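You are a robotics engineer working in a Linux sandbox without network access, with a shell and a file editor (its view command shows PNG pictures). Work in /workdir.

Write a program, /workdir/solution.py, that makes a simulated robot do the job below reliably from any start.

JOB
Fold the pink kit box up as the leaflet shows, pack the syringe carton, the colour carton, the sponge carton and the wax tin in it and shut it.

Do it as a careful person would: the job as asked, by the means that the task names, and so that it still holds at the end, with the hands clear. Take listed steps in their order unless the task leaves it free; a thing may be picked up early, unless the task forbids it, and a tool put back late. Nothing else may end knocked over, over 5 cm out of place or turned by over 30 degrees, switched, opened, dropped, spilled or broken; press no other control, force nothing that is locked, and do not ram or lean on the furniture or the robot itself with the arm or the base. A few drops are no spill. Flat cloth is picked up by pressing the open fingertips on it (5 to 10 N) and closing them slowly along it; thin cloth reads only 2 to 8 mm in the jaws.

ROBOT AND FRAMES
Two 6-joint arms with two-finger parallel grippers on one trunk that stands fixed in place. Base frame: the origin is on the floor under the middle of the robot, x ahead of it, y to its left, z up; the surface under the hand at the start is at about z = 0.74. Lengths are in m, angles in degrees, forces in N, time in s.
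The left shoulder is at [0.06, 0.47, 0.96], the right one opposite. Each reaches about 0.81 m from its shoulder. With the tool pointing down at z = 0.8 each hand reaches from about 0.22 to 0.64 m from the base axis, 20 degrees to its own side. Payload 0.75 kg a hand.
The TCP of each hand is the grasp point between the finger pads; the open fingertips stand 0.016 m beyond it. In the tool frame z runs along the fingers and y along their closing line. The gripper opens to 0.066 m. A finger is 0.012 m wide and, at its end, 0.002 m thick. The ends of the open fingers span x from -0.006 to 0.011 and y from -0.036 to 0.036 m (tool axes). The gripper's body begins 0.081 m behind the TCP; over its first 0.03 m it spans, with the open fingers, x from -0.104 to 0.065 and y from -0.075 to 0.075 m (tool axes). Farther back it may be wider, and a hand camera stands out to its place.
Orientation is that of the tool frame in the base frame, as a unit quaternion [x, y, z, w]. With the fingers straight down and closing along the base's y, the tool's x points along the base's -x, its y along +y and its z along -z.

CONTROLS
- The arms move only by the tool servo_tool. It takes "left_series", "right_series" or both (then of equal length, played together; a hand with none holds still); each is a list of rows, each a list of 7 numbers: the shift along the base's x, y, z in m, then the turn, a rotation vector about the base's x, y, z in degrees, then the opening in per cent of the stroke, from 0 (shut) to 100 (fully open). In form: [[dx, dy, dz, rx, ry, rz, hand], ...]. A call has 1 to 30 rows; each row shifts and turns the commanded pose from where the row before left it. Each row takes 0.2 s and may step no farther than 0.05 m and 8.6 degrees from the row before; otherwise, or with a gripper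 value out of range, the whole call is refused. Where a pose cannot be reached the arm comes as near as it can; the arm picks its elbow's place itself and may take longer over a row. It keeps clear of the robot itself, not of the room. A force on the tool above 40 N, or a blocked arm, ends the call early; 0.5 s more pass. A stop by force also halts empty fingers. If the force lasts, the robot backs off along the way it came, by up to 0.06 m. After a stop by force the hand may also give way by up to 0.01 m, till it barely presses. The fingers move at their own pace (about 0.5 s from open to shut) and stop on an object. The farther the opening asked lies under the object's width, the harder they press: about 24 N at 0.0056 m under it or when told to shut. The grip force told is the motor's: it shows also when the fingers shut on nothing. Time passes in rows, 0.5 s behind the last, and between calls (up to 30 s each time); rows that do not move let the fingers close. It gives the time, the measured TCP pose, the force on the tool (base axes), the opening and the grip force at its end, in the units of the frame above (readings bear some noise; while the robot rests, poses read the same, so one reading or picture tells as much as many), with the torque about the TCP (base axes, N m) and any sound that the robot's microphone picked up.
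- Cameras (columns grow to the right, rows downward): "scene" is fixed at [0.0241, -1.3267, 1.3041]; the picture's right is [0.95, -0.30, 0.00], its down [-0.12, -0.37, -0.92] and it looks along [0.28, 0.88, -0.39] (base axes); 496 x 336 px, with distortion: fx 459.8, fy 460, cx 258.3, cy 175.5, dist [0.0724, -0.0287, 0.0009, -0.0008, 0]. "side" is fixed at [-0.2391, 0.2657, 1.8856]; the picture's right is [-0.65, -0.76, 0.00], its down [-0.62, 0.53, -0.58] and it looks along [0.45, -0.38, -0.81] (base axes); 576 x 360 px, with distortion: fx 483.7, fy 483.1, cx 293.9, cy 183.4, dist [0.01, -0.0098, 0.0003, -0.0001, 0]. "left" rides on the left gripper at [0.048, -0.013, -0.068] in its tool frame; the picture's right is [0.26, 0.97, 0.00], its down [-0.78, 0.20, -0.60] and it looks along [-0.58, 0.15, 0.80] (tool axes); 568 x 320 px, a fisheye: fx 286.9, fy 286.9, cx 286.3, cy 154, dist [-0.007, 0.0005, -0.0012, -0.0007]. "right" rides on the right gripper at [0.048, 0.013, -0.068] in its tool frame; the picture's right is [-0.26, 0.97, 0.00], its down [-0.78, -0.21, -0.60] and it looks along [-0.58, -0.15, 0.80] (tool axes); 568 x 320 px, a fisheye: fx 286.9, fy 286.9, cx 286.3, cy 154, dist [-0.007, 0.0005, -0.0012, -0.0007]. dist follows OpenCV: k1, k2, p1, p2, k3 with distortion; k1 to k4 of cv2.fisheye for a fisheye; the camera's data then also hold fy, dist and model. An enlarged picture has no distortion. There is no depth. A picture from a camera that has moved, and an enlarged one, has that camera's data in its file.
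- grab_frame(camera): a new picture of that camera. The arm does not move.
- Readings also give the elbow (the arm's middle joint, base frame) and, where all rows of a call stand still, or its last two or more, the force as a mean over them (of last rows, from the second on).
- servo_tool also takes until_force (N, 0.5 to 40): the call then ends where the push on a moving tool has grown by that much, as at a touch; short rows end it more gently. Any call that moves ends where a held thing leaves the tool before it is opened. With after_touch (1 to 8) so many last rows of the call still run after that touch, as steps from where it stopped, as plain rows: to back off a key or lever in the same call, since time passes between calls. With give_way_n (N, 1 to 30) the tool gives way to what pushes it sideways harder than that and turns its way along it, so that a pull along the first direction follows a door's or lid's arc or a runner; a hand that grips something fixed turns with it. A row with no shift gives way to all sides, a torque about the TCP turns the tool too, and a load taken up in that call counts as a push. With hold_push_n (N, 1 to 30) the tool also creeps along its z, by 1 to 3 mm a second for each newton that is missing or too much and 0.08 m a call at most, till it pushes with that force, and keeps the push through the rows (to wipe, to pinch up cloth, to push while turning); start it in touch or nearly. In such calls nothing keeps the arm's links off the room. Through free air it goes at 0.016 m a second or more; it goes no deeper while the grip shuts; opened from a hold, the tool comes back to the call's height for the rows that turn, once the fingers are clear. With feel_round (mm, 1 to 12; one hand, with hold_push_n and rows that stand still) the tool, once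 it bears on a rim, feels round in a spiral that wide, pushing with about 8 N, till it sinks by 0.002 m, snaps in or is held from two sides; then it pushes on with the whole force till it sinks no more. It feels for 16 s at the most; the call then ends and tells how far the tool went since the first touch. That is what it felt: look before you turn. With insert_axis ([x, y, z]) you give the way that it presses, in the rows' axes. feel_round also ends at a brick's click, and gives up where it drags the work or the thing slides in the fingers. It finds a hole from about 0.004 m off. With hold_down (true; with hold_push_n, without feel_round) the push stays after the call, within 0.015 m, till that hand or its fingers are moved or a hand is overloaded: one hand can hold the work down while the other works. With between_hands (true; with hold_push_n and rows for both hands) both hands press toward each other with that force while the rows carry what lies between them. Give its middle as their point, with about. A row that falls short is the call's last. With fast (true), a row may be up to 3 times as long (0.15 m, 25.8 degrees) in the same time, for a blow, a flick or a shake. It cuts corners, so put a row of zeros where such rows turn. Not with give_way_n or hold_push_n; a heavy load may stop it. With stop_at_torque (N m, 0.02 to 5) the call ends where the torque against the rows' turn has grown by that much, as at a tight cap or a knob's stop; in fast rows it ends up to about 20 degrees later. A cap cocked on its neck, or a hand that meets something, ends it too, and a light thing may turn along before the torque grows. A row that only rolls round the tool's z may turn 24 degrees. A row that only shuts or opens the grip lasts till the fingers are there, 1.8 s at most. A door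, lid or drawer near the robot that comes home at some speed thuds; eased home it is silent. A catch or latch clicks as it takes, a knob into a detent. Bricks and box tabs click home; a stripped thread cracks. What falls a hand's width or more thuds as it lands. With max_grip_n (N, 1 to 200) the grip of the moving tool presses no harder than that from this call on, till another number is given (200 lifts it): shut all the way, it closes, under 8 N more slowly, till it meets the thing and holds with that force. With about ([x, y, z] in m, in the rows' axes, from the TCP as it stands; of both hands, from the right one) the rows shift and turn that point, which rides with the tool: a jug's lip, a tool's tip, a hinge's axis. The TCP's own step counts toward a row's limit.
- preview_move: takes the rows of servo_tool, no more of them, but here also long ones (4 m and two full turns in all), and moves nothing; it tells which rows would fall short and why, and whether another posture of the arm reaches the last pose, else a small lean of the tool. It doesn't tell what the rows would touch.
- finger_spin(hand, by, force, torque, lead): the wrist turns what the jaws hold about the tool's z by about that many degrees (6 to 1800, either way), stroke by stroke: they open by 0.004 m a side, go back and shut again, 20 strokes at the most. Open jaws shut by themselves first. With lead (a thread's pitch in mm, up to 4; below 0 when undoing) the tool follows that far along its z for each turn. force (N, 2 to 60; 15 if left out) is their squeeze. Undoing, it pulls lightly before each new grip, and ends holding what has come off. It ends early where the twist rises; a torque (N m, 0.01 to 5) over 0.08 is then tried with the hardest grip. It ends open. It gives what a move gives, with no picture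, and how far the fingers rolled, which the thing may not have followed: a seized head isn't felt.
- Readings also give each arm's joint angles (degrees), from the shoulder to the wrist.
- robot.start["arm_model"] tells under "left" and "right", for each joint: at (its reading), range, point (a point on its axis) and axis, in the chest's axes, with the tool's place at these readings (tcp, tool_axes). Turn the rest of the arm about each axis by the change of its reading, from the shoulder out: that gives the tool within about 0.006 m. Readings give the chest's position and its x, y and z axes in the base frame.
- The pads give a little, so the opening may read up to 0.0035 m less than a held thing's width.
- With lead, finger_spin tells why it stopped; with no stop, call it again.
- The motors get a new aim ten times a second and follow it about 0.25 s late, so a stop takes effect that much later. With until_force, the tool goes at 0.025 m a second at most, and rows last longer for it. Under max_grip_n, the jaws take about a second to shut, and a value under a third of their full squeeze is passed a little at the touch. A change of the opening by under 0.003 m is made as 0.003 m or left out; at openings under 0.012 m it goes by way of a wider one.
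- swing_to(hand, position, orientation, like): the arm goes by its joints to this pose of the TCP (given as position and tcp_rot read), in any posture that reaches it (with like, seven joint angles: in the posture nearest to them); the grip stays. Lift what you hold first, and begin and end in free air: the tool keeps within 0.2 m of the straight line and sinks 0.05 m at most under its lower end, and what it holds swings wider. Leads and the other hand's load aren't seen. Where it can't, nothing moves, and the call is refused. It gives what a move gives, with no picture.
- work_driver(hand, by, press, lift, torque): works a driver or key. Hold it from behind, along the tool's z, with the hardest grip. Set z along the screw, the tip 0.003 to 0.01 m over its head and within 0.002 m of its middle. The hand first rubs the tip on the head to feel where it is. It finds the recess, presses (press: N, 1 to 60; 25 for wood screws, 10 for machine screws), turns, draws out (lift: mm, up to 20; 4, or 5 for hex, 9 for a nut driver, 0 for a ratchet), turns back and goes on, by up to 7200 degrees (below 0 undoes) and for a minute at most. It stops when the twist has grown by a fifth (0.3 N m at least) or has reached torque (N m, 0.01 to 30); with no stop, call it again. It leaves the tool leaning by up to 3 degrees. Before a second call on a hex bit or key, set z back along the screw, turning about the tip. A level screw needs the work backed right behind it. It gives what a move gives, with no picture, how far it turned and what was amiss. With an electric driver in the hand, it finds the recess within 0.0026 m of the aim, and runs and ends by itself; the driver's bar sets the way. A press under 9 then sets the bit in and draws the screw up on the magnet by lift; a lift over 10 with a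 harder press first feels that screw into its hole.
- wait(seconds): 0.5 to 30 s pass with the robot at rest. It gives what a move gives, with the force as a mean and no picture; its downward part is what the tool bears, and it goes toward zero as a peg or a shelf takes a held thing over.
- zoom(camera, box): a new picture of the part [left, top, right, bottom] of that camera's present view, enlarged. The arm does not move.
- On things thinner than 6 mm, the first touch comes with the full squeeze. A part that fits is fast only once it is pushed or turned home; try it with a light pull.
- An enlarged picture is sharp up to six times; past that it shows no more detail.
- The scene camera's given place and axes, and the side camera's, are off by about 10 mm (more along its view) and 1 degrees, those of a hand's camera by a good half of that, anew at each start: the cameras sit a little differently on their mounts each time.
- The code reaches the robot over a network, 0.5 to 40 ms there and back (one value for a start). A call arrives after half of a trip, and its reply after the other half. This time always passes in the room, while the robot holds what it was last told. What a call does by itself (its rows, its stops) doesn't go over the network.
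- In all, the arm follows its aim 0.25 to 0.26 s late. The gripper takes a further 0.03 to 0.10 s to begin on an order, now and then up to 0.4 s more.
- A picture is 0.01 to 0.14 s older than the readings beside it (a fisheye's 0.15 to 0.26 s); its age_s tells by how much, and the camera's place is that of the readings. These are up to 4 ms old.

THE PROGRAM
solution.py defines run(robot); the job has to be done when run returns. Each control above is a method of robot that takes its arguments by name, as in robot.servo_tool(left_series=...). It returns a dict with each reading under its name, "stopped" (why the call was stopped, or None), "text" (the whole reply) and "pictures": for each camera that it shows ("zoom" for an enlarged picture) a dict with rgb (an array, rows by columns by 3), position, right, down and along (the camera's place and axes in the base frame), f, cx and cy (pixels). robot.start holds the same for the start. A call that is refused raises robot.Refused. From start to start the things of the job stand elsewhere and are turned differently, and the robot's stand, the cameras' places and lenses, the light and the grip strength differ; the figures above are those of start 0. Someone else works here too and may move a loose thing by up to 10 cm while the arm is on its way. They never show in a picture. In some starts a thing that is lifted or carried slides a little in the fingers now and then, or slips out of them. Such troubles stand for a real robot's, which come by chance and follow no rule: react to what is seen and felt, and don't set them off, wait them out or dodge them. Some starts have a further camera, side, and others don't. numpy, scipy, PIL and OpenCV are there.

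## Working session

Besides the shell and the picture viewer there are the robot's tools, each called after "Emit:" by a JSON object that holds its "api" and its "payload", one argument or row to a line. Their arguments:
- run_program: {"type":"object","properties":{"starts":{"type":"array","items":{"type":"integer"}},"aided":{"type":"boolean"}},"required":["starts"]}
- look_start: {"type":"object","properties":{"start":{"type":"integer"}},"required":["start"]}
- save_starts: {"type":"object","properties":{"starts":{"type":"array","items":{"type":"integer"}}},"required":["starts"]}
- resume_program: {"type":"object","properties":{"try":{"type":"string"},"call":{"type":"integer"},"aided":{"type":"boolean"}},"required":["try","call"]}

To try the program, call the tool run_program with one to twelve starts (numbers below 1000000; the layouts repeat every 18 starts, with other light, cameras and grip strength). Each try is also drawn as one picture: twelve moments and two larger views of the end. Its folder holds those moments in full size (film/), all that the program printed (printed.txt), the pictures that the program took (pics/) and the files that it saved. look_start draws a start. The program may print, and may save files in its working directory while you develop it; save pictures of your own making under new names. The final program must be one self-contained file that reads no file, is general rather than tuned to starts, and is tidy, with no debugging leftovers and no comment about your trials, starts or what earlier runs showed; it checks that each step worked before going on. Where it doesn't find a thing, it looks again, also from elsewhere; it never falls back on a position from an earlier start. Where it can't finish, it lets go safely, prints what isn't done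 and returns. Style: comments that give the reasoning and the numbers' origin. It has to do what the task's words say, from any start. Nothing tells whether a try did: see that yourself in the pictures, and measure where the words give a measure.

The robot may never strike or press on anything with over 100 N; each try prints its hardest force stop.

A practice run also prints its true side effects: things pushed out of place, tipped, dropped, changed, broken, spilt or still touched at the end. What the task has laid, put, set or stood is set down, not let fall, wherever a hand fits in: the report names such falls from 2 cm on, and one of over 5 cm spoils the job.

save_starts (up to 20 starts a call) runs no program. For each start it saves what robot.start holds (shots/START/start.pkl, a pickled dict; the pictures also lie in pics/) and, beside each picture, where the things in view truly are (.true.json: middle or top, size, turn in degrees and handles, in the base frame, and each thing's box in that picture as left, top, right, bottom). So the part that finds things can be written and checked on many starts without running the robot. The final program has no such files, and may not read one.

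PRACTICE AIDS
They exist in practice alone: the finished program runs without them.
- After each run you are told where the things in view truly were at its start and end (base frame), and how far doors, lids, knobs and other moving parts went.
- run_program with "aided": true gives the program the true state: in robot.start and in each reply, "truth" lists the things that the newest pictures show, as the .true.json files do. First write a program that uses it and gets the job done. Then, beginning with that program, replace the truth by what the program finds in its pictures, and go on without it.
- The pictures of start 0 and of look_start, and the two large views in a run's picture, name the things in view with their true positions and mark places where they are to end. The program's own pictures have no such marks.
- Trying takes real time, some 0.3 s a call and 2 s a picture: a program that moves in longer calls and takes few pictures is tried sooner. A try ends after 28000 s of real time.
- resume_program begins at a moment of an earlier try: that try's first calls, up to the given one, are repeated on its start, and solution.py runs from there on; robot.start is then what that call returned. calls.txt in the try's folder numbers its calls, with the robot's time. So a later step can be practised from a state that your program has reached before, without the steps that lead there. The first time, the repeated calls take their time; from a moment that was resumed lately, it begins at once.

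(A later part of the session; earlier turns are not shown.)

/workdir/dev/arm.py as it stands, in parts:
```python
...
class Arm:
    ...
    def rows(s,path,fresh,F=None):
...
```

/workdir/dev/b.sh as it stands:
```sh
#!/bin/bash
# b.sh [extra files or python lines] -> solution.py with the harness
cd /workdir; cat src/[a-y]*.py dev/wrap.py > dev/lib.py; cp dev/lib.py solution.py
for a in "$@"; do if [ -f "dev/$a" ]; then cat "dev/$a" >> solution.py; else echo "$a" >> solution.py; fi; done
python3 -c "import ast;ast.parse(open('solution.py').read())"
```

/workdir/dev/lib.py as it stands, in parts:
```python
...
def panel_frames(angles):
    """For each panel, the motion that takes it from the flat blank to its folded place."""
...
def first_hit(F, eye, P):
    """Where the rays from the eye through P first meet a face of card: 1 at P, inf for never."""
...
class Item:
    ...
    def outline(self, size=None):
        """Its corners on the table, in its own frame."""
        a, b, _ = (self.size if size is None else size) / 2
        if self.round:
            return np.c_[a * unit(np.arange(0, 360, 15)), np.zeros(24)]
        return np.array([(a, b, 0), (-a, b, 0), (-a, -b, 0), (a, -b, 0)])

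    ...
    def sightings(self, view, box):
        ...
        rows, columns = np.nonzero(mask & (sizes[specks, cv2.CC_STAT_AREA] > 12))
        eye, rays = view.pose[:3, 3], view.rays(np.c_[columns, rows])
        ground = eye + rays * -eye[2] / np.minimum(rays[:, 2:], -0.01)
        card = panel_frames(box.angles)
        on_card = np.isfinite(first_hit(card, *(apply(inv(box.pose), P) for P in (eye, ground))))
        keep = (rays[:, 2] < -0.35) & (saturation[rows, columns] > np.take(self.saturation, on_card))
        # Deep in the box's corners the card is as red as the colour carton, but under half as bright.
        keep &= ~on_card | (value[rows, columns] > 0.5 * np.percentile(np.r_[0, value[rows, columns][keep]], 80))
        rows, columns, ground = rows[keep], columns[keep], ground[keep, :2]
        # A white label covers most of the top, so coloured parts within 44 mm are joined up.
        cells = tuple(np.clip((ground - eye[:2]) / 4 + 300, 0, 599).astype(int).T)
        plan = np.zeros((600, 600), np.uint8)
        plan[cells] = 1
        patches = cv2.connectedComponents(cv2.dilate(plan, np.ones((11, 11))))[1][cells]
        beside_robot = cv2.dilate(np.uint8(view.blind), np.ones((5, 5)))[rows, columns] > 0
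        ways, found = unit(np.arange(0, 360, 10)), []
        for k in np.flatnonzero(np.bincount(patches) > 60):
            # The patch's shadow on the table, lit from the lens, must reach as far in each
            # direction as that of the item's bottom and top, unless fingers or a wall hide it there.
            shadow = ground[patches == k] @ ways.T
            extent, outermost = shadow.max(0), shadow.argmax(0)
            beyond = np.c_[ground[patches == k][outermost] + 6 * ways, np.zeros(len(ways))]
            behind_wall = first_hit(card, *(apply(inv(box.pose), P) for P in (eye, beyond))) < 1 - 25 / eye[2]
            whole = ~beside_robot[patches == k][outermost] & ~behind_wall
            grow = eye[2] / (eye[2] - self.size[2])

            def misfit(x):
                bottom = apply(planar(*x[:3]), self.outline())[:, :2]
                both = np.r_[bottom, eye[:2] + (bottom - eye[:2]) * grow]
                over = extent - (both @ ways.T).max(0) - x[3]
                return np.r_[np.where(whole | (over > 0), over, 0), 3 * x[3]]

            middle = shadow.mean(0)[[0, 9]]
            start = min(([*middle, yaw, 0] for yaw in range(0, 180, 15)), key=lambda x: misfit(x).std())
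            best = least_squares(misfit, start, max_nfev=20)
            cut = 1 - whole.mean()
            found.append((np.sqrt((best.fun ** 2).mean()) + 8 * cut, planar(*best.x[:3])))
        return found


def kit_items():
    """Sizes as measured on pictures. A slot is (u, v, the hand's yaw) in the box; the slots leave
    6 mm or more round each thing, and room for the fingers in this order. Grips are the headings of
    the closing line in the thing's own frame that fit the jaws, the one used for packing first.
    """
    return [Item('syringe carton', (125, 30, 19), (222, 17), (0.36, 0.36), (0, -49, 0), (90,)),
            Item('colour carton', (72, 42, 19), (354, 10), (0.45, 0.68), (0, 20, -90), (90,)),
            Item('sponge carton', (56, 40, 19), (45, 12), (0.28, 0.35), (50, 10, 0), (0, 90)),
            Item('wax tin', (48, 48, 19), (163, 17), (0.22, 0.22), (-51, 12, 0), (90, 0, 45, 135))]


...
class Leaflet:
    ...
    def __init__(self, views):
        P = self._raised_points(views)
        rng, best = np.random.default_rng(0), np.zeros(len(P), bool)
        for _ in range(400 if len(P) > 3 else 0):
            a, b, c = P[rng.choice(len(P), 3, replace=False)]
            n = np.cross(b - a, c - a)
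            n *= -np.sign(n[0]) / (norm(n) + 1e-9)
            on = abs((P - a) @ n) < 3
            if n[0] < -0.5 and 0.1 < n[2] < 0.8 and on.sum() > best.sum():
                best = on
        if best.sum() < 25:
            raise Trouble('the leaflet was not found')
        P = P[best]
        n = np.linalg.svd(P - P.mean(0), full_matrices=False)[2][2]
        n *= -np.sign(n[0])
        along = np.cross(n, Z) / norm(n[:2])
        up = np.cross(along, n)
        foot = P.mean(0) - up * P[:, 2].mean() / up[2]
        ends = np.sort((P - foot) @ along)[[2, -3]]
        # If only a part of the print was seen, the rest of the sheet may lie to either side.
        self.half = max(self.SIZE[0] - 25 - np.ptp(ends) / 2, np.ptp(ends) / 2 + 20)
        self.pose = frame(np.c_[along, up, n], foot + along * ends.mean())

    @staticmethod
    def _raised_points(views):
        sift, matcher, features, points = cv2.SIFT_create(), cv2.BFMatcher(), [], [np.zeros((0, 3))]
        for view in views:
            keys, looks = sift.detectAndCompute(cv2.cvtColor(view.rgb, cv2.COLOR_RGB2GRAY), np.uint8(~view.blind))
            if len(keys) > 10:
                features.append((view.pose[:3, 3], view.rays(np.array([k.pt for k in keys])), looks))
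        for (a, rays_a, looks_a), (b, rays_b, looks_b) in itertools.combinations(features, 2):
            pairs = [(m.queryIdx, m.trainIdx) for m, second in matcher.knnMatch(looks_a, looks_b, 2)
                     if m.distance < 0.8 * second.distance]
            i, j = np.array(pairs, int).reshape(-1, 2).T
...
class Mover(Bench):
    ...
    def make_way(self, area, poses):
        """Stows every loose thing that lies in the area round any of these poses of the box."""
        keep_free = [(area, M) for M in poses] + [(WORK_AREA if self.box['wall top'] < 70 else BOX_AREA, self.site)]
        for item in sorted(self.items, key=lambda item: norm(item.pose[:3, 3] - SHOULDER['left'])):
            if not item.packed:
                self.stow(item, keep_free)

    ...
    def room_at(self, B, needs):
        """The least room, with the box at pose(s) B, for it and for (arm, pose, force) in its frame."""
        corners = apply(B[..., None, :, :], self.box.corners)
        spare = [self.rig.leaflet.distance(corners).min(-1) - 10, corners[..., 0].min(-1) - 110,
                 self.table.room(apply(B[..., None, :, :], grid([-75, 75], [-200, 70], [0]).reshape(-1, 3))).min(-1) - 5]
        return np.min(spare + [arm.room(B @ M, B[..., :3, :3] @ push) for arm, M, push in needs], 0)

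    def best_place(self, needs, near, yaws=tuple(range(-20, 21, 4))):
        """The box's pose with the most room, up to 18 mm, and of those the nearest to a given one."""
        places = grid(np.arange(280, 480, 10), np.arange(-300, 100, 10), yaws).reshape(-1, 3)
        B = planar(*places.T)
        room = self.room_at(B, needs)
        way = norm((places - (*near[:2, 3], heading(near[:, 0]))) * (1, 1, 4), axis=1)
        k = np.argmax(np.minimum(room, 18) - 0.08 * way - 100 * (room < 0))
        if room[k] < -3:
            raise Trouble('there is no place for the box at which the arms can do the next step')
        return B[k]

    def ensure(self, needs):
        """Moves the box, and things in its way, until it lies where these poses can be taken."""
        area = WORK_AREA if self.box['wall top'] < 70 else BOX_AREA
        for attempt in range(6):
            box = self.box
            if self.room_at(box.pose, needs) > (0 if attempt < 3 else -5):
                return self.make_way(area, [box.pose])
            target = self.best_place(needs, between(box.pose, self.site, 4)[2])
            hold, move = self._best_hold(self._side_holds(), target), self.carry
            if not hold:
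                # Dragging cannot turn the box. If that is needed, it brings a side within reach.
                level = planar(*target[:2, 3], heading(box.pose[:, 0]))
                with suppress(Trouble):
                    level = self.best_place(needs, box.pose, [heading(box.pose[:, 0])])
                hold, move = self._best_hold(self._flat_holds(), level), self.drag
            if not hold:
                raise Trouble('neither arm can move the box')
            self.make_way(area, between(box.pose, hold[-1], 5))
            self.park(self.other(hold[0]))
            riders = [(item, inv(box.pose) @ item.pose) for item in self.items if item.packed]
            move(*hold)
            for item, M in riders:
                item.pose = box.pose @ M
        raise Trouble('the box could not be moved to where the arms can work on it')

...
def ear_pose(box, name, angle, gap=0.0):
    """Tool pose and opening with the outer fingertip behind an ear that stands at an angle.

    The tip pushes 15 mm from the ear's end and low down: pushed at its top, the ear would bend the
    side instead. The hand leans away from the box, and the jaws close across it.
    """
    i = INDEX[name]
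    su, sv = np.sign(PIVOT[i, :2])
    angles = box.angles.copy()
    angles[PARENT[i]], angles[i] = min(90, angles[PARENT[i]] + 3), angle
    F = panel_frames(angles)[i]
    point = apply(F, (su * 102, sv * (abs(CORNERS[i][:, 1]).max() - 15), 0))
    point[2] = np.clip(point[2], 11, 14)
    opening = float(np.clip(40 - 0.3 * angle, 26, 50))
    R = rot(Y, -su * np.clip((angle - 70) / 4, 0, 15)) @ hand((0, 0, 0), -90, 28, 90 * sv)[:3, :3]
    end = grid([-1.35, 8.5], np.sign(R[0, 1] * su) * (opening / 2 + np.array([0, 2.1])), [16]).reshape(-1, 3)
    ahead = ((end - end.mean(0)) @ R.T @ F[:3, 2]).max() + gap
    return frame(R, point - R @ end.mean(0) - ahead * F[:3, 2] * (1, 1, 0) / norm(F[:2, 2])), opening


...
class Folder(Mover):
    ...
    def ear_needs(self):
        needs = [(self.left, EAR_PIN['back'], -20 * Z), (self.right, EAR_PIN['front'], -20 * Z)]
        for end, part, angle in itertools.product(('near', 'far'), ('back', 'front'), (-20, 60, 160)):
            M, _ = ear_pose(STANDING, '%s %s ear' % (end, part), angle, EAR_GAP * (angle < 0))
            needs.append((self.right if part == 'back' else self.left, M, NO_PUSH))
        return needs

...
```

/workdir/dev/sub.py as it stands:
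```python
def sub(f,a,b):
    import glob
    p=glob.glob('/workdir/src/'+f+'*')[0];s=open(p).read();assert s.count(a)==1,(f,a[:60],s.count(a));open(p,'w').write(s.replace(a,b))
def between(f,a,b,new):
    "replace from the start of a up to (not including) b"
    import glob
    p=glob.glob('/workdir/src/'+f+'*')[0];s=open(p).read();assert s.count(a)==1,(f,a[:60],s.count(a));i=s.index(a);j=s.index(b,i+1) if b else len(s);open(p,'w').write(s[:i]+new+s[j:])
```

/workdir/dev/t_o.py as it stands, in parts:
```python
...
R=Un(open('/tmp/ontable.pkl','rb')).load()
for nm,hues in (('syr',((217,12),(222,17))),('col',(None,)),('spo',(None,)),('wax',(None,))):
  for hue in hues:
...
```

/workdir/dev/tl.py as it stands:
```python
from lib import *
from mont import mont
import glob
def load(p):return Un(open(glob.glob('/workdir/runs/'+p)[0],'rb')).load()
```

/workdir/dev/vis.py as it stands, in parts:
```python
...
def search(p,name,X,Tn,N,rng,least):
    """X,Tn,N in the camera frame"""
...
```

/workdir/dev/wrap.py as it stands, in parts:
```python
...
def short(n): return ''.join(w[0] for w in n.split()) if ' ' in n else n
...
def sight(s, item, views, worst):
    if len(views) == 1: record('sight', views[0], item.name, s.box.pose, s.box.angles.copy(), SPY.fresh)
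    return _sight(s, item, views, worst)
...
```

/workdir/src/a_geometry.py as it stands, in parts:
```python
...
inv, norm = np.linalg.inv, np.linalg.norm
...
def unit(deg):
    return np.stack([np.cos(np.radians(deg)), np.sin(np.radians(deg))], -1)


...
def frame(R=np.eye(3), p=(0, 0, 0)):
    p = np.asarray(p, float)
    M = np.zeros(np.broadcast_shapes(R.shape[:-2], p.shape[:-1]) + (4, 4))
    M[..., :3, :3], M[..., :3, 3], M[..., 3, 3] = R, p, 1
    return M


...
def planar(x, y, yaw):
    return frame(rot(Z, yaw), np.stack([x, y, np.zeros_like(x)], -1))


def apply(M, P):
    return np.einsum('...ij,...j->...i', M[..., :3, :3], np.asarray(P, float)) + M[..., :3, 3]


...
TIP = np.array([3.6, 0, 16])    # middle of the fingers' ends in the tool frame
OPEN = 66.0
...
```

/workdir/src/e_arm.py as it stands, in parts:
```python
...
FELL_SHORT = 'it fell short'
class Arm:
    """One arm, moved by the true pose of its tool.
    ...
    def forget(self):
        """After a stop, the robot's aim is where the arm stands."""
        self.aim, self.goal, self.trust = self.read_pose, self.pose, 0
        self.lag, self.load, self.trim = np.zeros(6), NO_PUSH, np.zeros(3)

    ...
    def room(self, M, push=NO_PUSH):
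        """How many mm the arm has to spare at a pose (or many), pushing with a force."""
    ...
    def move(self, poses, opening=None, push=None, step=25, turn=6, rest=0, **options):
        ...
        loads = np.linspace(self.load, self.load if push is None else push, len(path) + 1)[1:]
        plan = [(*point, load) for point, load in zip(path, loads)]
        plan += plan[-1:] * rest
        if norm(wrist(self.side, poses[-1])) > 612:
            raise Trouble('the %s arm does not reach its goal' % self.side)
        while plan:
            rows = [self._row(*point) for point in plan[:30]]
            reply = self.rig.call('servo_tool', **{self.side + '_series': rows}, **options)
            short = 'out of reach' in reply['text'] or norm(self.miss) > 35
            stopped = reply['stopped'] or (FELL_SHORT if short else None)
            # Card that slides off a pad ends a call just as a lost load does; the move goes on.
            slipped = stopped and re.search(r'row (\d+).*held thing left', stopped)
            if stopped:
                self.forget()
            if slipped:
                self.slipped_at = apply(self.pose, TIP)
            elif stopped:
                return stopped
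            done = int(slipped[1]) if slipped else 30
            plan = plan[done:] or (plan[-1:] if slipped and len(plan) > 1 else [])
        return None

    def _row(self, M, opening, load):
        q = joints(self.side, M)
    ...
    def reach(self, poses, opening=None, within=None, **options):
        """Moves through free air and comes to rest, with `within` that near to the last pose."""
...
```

View /workdir/v/m.png

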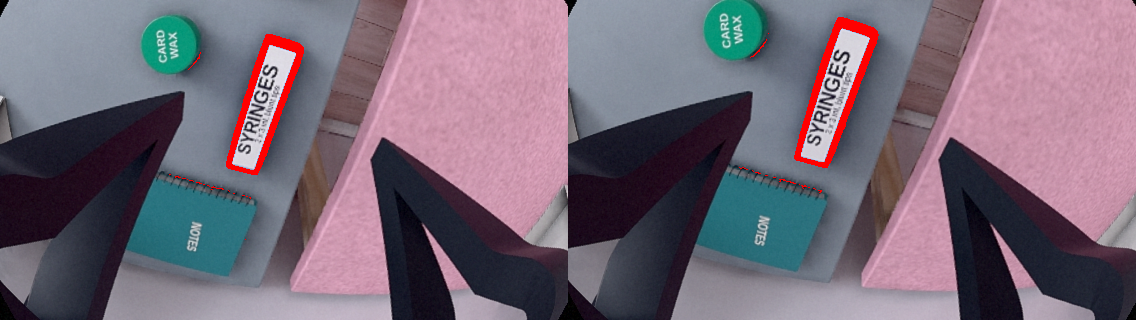

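```bash
cd /workdir/dev; cat > /tmp/e.py <<'E'
from sub import *
between('d_',"        rows, columns, ground = rows[keep], columns[keep], ground[keep, :2]","def kit_items",'''        rows, columns, ground = rows[keep], columns[keep], ground[keep, :2]
        # A white label covers most of the top, so coloured parts within 44 mm are joined up.
        cells = tuple(np.clip((ground - eye[:2]) / 4 + 300, 0, 599).astype(int).T)
        plan = np.zeros((600, 600), np.uint8)
        plan[cells] = 1
        patches = cv2.connectedComponents(cv2.dilate(plan, np.ones((11, 11))))[1][cells]
        beside_robot = cv2.dilate(np.uint8(view.blind), np.ones((5, 5)))[rows, columns] > 0
        area, found = sizes[specks[rows, columns], cv2.CC_STAT_AREA], []
        for k in np.flatnonzero(np.bincount(patches) > 60):
            # Small specks may be bits of its border, or shadows of a like hue next to it.
            parts = [(patches == k) & (area > share * area[patches == k].max()) for share in (0, 0.25)]
            found.append(min((self._fit(ground[part], beside_robot[part], eye, box) for part in parts),
                             key=lambda sighting: sighting[0]))
        return found

    def _fit(self, ground, beside_robot, eye, box):
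        """Misfit and pose for the points on the table that a patch hides from the lens.

        They must reach as far in each direction as those that the item's bottom and top would hide,
        unless the fingers or a wall are in the way there.
        """
        ways = unit(np.arange(0, 360, 10))
        shadow = ground @ ways.T
        extent, outermost = shadow.max(0), shadow.argmax(0)
        beyond = np.c_[ground[outermost] + 6 * ways, np.zeros(len(ways))]
        hits = first_hit(panel_frames(box.angles), *(apply(inv(box.pose), P) for P in (eye, beyond)))
        whole = ~beside_robot[outermost] & ~(hits < 1 - 25 / eye[2])
        grow = eye[2] / (eye[2] - self.size[2])

        def misfit(x):
            bottom = apply(planar(*x[:3]), self.outline())[:, :2]
            both = np.r_[bottom, eye[:2] + (bottom - eye[:2]) * grow]
            over = extent - (both @ ways.T).max(0) - x[3]
            return np.r_[np.where(whole | (over > 0), over, 0), 3 * x[3]]

        middle = shadow.mean(0)[[0, 9]]
        start = min(([*middle, yaw, 0] for yaw in range(0, 180, 15)), key=lambda x: misfit(x).std())
        best = least_squares(misfit, start, max_nfev=20)
        return np.sqrt((best.fun ** 2).mean()) + 8 * (1 - whole.mean()), planar(*best.x[:3])


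''')
# 1 ears
sub('h_',"opening = float(np.clip(40 - 0.3 * angle, 26, 50))","opening = float(min(np.clip(40 - 0.3 * angle, 26, 50) + gap, OPEN))")
sub('h_',"('back', 'front'), (-20, 60, 160))","('back', 'front'), (-14, 60, 160))")
# 2 leaflet
between('d_',"        # If only a part of the print was seen","\n    @staticmethod\n    def _raised",'''        # The print, matched between pictures, comes within 40 mm of the sheet's left end, or within
        # 80 mm if there is little of it. The right end is mostly out of sight.
        left = max(ends[1] + 40, ends[0] + self.SIZE[0] - 80)
        right = min(ends[0] - 40, ends[1] - self.SIZE[0])
        self.half = (left - right) / 2
        self.pose = frame(np.c_[along, up, n], foot + along * (left + right) / 2)
''')
# 3 ensure
sub('g_',"        if room[k] < -3:","        if room[k] < -8:")
sub('g_','''            box = self.box
            if self.room_at(box.pose, needs) > (0 if attempt < 3 else -5):
                return self.make_way(area, [box.pose])
            target = self.best_place(needs, between(box.pose, self.site, 4)[2])
''','''            box, room = self.box, self.room_at(self.box.pose, needs)
            target = box.pose if room > 0 else self.best_place(needs, between(box.pose, self.site, 4)[2])
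            # The margins in Arm.room leave a few mm in hand, for where no place is much better.
            if room > min(self.room_at(target, needs) - 4, 0 if attempt < 3 else -5):
                return self.make_way(area, [box.pose])
''')
# 4 a row on the way that falls short
between('e_',"            short = 'out of reach' in reply['text']","        return None\n\n    def _row",'''            short = re.search(r'out of reach.*?row (\\d+)', reply['text'], re.S)
            astray = 'out of reach' in reply['text'] or norm(self.miss) > 35
            stopped = reply['stopped'] or (FELL_SHORT if astray else None)
            # Card that slides off a pad ends a call just as a lost load does; the move goes on.
            slipped = stopped and re.search(r'row (\\d+).*held thing left', stopped)
            if stopped:
                self.forget()
            if slipped:
                self.slipped_at = apply(self.pose, TIP)
                plan = plan[int(slipped[1]):] or (plan[-1:] if len(plan) > 1 else [])
            elif stopped == FELL_SHORT and short and int(short[1]) < len(plan) - rest and norm(
                    apply(plan[int(short[1]) - 1][0], TIP) - apply(self.pose, TIP)) < 15:
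                plan = plan[int(short[1]):]  # a point on the way may be missed by a little
            elif stopped:
                return stopped
            else:
                plan = plan[30:]
''')
E
PYTHONPATH=.:$PYTHONPATH python3 /tmp/e.py; ./b.sh; grep -h "out of reach" -r /workdir/runs/07*/out.txt | cut -c1-260 | head -5;  rm -f /tmp/ontable.pkl; sed -i "s/((217,12),(222,17))/(None,)/" t_o.py; PYTHONPATH=.:$PYTHONPATH python3 t_o.py; cat t_p.py; PYTHONPATH=.:$PYTHONPATH python3 t_p.py
```

```text
698   ! servo_tool  right hand out of reach, approached as f:row 2 (row 2: the arm would meet the other arm; short by 0.003 m and 0.0 degrees)
806   ! servo_tool  right hand out of reach, approached as f:row 2 (row 2: the arm would meet the other arm; short by 0.013 m and 0.0 degrees)
873   ! servo_tool  right hand out of reach, approached as f:row 2 (row 2: the arm would meet the other arm; short by 0.01 m and 0.0 degrees)
42   ! servo_tool  left hand out of reach, approached as fa:row 12 (row 12: joint 6 at its end (1 is at the shoulder); short by 0.005 m and 5.0 degrees)
85   ! servo_tool  left hand out of reach, approached as fa:row 12 (row 12: joint 6 at its end (1 is at the shoulder); short by 0.005 m and 6.0 degrees)
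syr None 73 misfit quartiles [0.5 0.7 1.1 2.5] <2.5: 65 worst err <2.5/<4.5/<6.5 [np.float64(9.7), np.float64(9.7), np.float64(9.7)]
col None 34 misfit quartiles [0.6 0.7 0.8 3.5] <2.5: 28 worst err <2.5/<4.5/<6.5 [np.float64(10.5), np.float64(10.5), np.float64(10.7)]
spo None 65 misfit quartiles [0.5 0.6 0.7 3.4] <2.5: 56 worst err <2.5/<4.5/<6.5 [np.float64(9.1), np.float64(9.1), np.float64(9.1)]
wax None 31 misfit quartiles [0.4 0.5 0.5 0.6] <2.5: 29 worst err <2.5/<4.5/<6.5 [np.float64(10.5), np.float64(10.5), np.float64(10.5)]
from tl import *
import lib
lib.SPY=type('S',(),{'p':lambda s,*a:print(*a),'fresh':{},'truth':{}})()
job=load('076_start12/s1.pkl')[0]
print(ri(job.rig.leaflet.pose[:3,3]),job.rig.leaflet.half,r1(job.rig.leaflet.pose[:3,:3].T))
E,F=job.ear_needs(),job.front_needs()
places = grid(np.arange(280, 480, 10), np.arange(-300, 100, 10), range(-20,21,4)).reshape(-1, 3);B=planar(*places.T)
R=np.array([a.room(B@M,B[:,:3,:3]@p) for a,M,p in E+F]+[job.room_at(B,[])])
def best(idx,name):
    r=R[idx+[-1]].min(0);k=r.argmax();print(name,places[k],ri(r[k]),ri(R[idx+[-1],k]))
best(list(range(len(R)-1)),'all');best(list(range(14)),'ears');best(list(range(14,len(R)-1)),'front')
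for n,idx in (('nb',[0,2,3,4]),('nf',[1,5,6,7]),('fb',[0,8,9,10]),('ff',[1,11,12,13])):best(idx,n)
best([0,2,3,4,8,9,10],'back');best([1,5,6,7,11,12,13],'frontears')
for nm,nd in (('pack',job.pack_needs()+job.lid_needs()),*[(n,Compass(n,l,a,y).needs(job.right)) for n,l,a,y in (('far side',46.7,0,90),('near side',46.7,0,90),('far wing',39,-205,90),('near wing',39,-205,90),('flap',37.5,0,0))]):
    r=job.room_at(B,nd);print(nm,places[r.argmax()],ri(r.max()))
[ 506 -291    0] 232.7786625211735 [[ 0.   1.  -0. ]
 [ 0.5 -0.   0.9]
 [-0.9  0.   0.5]]
all [360 -70   0] -2 [ 59  40  10  31  62  15  42  68  13  51   5  65  72  39  75   6 100  70
  82  12   3  21   5  44  46  -2  49  -1]
ears [360  70   0] 8 [46 55  8 32 60 11 39 66 15 53 29 82 64 11  9]
front [370 -30 -12] 6 [74 27 98 93 87 34 26 22 10 33 49 15 12  6]
nb [360  70   0] 8 [46  8 32 60  9]
nf [350  90 -12] 33 [33 33 65 73 35]
fb [350  90  -4] 27 [52 33 55 27 29]
ff [ 300 -160    4] 38 [38 60 62 38 44]
back [360  70   0] 8 [46  8 32 60 15 53 29  9]
frontears [350  90 -12] 33 [33 33 65 73 87 91 35 35]
pack [330  80   0] 34
far side [310 -90   0] 41
near side [380 -60 -20] 4
far wing [330  90  -4] 44
near wing [ 290 -300   20] 1
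flap [330  90  -4] 45
```

```bash
cd /workdir/dev; cat > /tmp/e.py <<'E'
from sub import *
sub('g_',"np.argmax(np.minimum(room, 18) - 0.08 * way - 100 * (room < 0))","np.argmax(np.minimum(room, 18) + 10 * np.minimum(room - 1, 0) - 0.08 * way)")
E
PYTHONPATH=.:$PYTHONPATH python3 /tmp/e.py; ./b.sh; cat ../src/i_lid.py
```

```text
# ----------------------------------------------------------------------------- packing and shutting

def on_lid(wall, lid, along, off=CARD / 2):
    """(v, z) of a point at a distance from the lid's crease, `off` outside the middle of its card."""
    return ((76.6, CARD / 2) + 47 * unit(wall) + along * unit(wall + lid) + off * unit(wall + lid - 90)) * (-1, 1)


LID = 143.3  # from its crease to the flap's


def flap_grip(lift, flap, along=19):
    """The right hand on the flap, the lid lifted by an angle; the back wall's crease takes most."""
    at = on_lid(0.8 * lift, 0.2 * lift, LID, 0) + along * unit(lift + flap) * (-1, 1)
    return hand((0, *at), 0, min(45, lift + flap - 90), 90)


def lid_scoop(point, lean, opening=OPEN):
    """The right hand behind the lid, with its lower fingertip at (v, z)."""
    return hand((0, *point), 0, lean, -90, -1, opening)


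def straddle(total, along, over=0, opening=36, dip=46):
    """The left hand astride the flap's crease, the lid being `total` degrees from flat.

    The upper fingertip is on the lid; the lower one lies `dip` degrees under the lid's plane.
    """
    return hand((0, *on_lid(86, total - 86, along, CARD / 2 + over)), 0, dip + total - 180, 90, -1, opening)


RIM_PIN = hand((0, 74.5, 50), 0, 45, 90)        # on top of the front wall
BACK_STOP = hand((0, -84, 34), -90, 35, -90)    # both fingertips just behind the back wall
# Rows of back wall, lid, where the fingertip touches the lid, the hand's lean and its opening. The
# tip moves outward: sliding inward, it would fold the lid before the wall and crush the back ears.
# The lid's end and the flap lie between the jaws, and nearer than 110 mm they would jam there.
RAISING = ((12, 6, 121, 62, OPEN), (25, 12, 121, 65, OPEN), (45, 14, 122, 65, OPEN), (65, 15, 124, 65, OPEN),
           (80, 15, 126, 62, OPEN), (92, 16, 127, 58, OPEN))
CURLING = ((90, 30, 126, 55, OPEN), (89, 48, 120, 50, 30), (88, 62, 105, 45, 0))
HANDOVER = (87, 70, 90, 43, 0)


def lid_push(wall, lid, along, lean, opening, gap=0):
    return lid_scoop(on_lid(wall, lid, along, CARD / 2 + gap), lean, opening)


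class Packer(Folder):
    """Packs the things, and shuts the lid as the leaflet's last two steps show."""

    def pack_needs(self):
        return [(self.left, hand((*item.slot[:2], z), item.slot[2]), NO_PUSH)
                for item in self.items for z in (8, 75)]

    def lid_needs(self):
        left, right = self.left, self.right
        return [(right, M, NO_PUSH) for M in (flap_grip(0, 60), flap_grip(40, 60), lid_scoop((-300, 7), 60),
                                              lid_push(*RAISING[-1]), lid_push(*HANDOVER), BACK_STOP)] + [
            (left, RIM_PIN, -12 * Z), (left, straddle(157, 140, 40), NO_PUSH),
            (left, straddle(180, 122, 0, 55, 0), -8 * Z)]

    def inspect_box(self, items):
        """Looks into the box, and notes which of these items lie in it."""
        view = self.observe(self.left, at=(-25, 0, 10))
        for item in items:
            if not self.sight(item, [view], 2.5):
                self.find(item)
            item.packed = self.lies_packed(item)

    def watched_pose(self):
        """The box's pose as the parked right hand sees it; the left one's view is blocked by its load."""
        box = copy.deepcopy(self.box)
        return box.pose if box.update(self.right.look()) else None

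    def pack(self):
        """Sets each thing down in its slot, and sees that it lies there."""
        box, left = self.box, self.left
        for _ in range(12):
            self.ensure(self.pack_needs() + self.lid_needs())
            item = next((item for item in self.items if not item.packed), None)
            if item is None:
                return
            self.find(item)
            self.fly(self.right, hand(PARKING['right'], 0, 35, -90), OPEN)
            self.observe(left)
            before, grasp = self.watched_pose(), self.best_grasp(left, item, True)
            if self.room_at(box.pose, self.pack_needs()) < -5 or not grasp or not self.pick(left, item, *grasp):
                continue
            u, v, yaw = item.slot
            slot = box.pose @ shift(0, 0, CARD) @ planar(u, v, yaw + 90 - heading(grasp[0][:, 1]))
            if self.hold_over(slot, box.top + 8):
                now = before if before is None else self.watched_pose()
                if before is not None and (now is None or norm(untwist(inv(before) @ now)) > 7):
                    raise Trouble('the box has been moved')
                self.bring(slot, box.top + 8)
            self.inspect_box([thing for thing in self.items if thing.packed or thing is item])
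        raise Trouble('the %s is not in the box' % item.name)

    @property
    def lid_total(self):
        return self.box['back wall'] + self.box['lid']

    def observe_lid(self, arm, wall, lid, doubt):
        self.box.expect('back wall', wall, doubt)
        self.box.expect('lid', lid, doubt)
        self.observe(arm, 'lid', within=5)

    def lift_by_flap(self, lift):
        """Lifts the lid until its creases keep its end high enough for a finger to pass under."""
        box, right = self.box, self.right
        start, flap = self.lid_total, box['flap']
        self.hover(right, flap_grip(start, flap, 80), OPEN)
        right.reach(box.pose @ flap_grip(start, flap, 45), 36)
        right.reach(box.pose @ flap_grip(start, flap), within=2, step=12)
        right.grip(0, 10, rows=7)
        self.work(right, [flap_grip(a, flap) for a in np.linspace(start, lift, 6)[1:]], step=12)
        self.rig.wait(10)
        # Eased back to where the card would hold it, the lid does not spring from the fingers.
        self.work(right, [flap_grip(a, flap) for a in np.linspace(lift, lift / 2, 4)[1:]], step=12)
        right.grip(36, rows=3)
        right.reach(box.pose @ flap_grip(lift / 2, flap, 80))
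        self.observe_lid(right, 0.2 * lift, 0.05 * lift, 5)

    def raise_back(self):
        """Leaflet, step 7: the right hand stands the back wall up and curls the lid over the box."""
        box, left, right = self.box, self.left, self.right
        self.hover(left, shift(0, 0, 50) @ RIM_PIN, OPEN)
        left.reach(box.pose @ shift(0, 0, 5) @ RIM_PIN, 0, within=2)
        self.work(left, [shift(0, 0, z) @ RIM_PIN for z in (2, 0, 0, 0)], push=(0, -1, -12))
        for lift in (42, 50, 58, None):
            end, height = on_lid(box['back wall'], box['lid'], LID)
            if height > 14:
                break
            if lift is None:
                raise Trouble('the lid does not stay off the table')
            self.lift_by_flap(lift)
        rows = [row for row in RAISING + CURLING if row[0] + row[1] > self.lid_total + 5]
        right.finger = -1
        if self.lid_total < 30:
            # The upper finger has to pass over the flap, so the lower one goes in as high as it can.
            z = max(6, height - 12)
            self.hover(right, lid_scoop((-300, z + 60), 60), OPEN)
            right.reach(box.pose @ lid_scoop((-290, z), 60), within=2)
            self.work(right, [lid_scoop((end + 3, z), 60), lid_scoop((end + 16, z + 7), 60)], step=6)
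        else:
            behind = (box['back wall'], box['lid'], *(rows or CURLING[-1:])[0][2:])
            right.travel(box.pose @ lid_push(*behind, 45), box.top + 35, behind[-1])
            right.reach(box.pose @ lid_push(*behind, 8))
        for row in rows:
            if self.work(right, lid_push(*row), [row[-1]], step=10):
                raise Trouble('the lid jammed')
            if row == RAISING[-1]:
                self.rig.wait(15)  # for the back wall's crease to take its set
        self.lift_off(left, 5)
        left.reach(box.pose @ np.array([shift(0, 60, 25) @ RIM_PIN, hand((0, 140, 130), 0, 30, 90)]), 36)
        self.work(right, [lid_push(*HANDOVER)] * 3, 0, step=4)
        right.finger = 0
        box.expect('back wall', HANDOVER[0], 2.5)
        box.expect('lid', HANDOVER[1], 5)

    def tuck_flap(self):
        """Leaflet, step 8: the left hand holds the flap bent in while it lowers the lid, then lets
        it spring against the front wall. The right hand keeps the box from sliding away.
        """
        box, left, right = self.box, self.left, self.right
        left.reach(box.pose @ straddle(self.lid_total, 150, 40), OPEN)
        box.expect('flap', box['flap'], 5)
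        if not box.update(left.look()) or not 140 < self.lid_total < 168:
            raise Trouble('the lid does not stand over the box')
        total = self.lid_total
        left.finger = -1
        left.reach(box.pose @ straddle(total, 140, 25), 36)
        left.reach(box.pose @ straddle(total, 134, 6), within=1.5)
        self.work(left, straddle(total + 1, 132), push=-2 * Z, step=3)
        right.reach([shift(0, 0, 30) @ right.pose, box.pose @ shift(0, -46, 56) @ BACK_STOP])
        right.reach(box.pose @ shift(0, -14, 0) @ BACK_STOP, 50)
        right.reach(box.pose @ BACK_STOP, within=1.5)
        for angle, along, force in ((total, 122, 2), (total, 112, 4), (total, 106, 5), (163, 106, 5), (169, 106, 4)):
            self.work(left, straddle(max(angle, total), along), push=(0, -force, -2), step=3)
        # The lower finger leaves over the front wall as the jaws open and the hand comes upright.
        self.work(left, [straddle(170, 112, 0, 40, 35), straddle(171, 120, 0, 55, 15)], [40, 55], -3 * Z, step=3)
        for angle in (175, 178, 180):
            self.work(left, straddle(angle, 122, 0, 55, 0), push=-Z, step=3)
        for _ in range(3):
            if left.miss[2] < -1:
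                left.make_up(3)
        self.rig.wait(30)
        self.lift_off(left)
        right.reach(box.pose @ np.array([shift(0, -15, 0) @ BACK_STOP, shift(0, -50, 70) @ BACK_STOP]))
        self.park(right)
        box.expect('flap', 87, 3)
        self.observe_lid(left, 87, 90, 6)

    def shut_lid(self):
        if self.lid_total < 175:
            self.ensure(self.lid_needs())
            self.raise_back()
            self.tuck_flap()
        if self.lid_total < 175:
            raise Trouble('the lid stands open by %.0f degrees' % (180 - self.lid_total))
```

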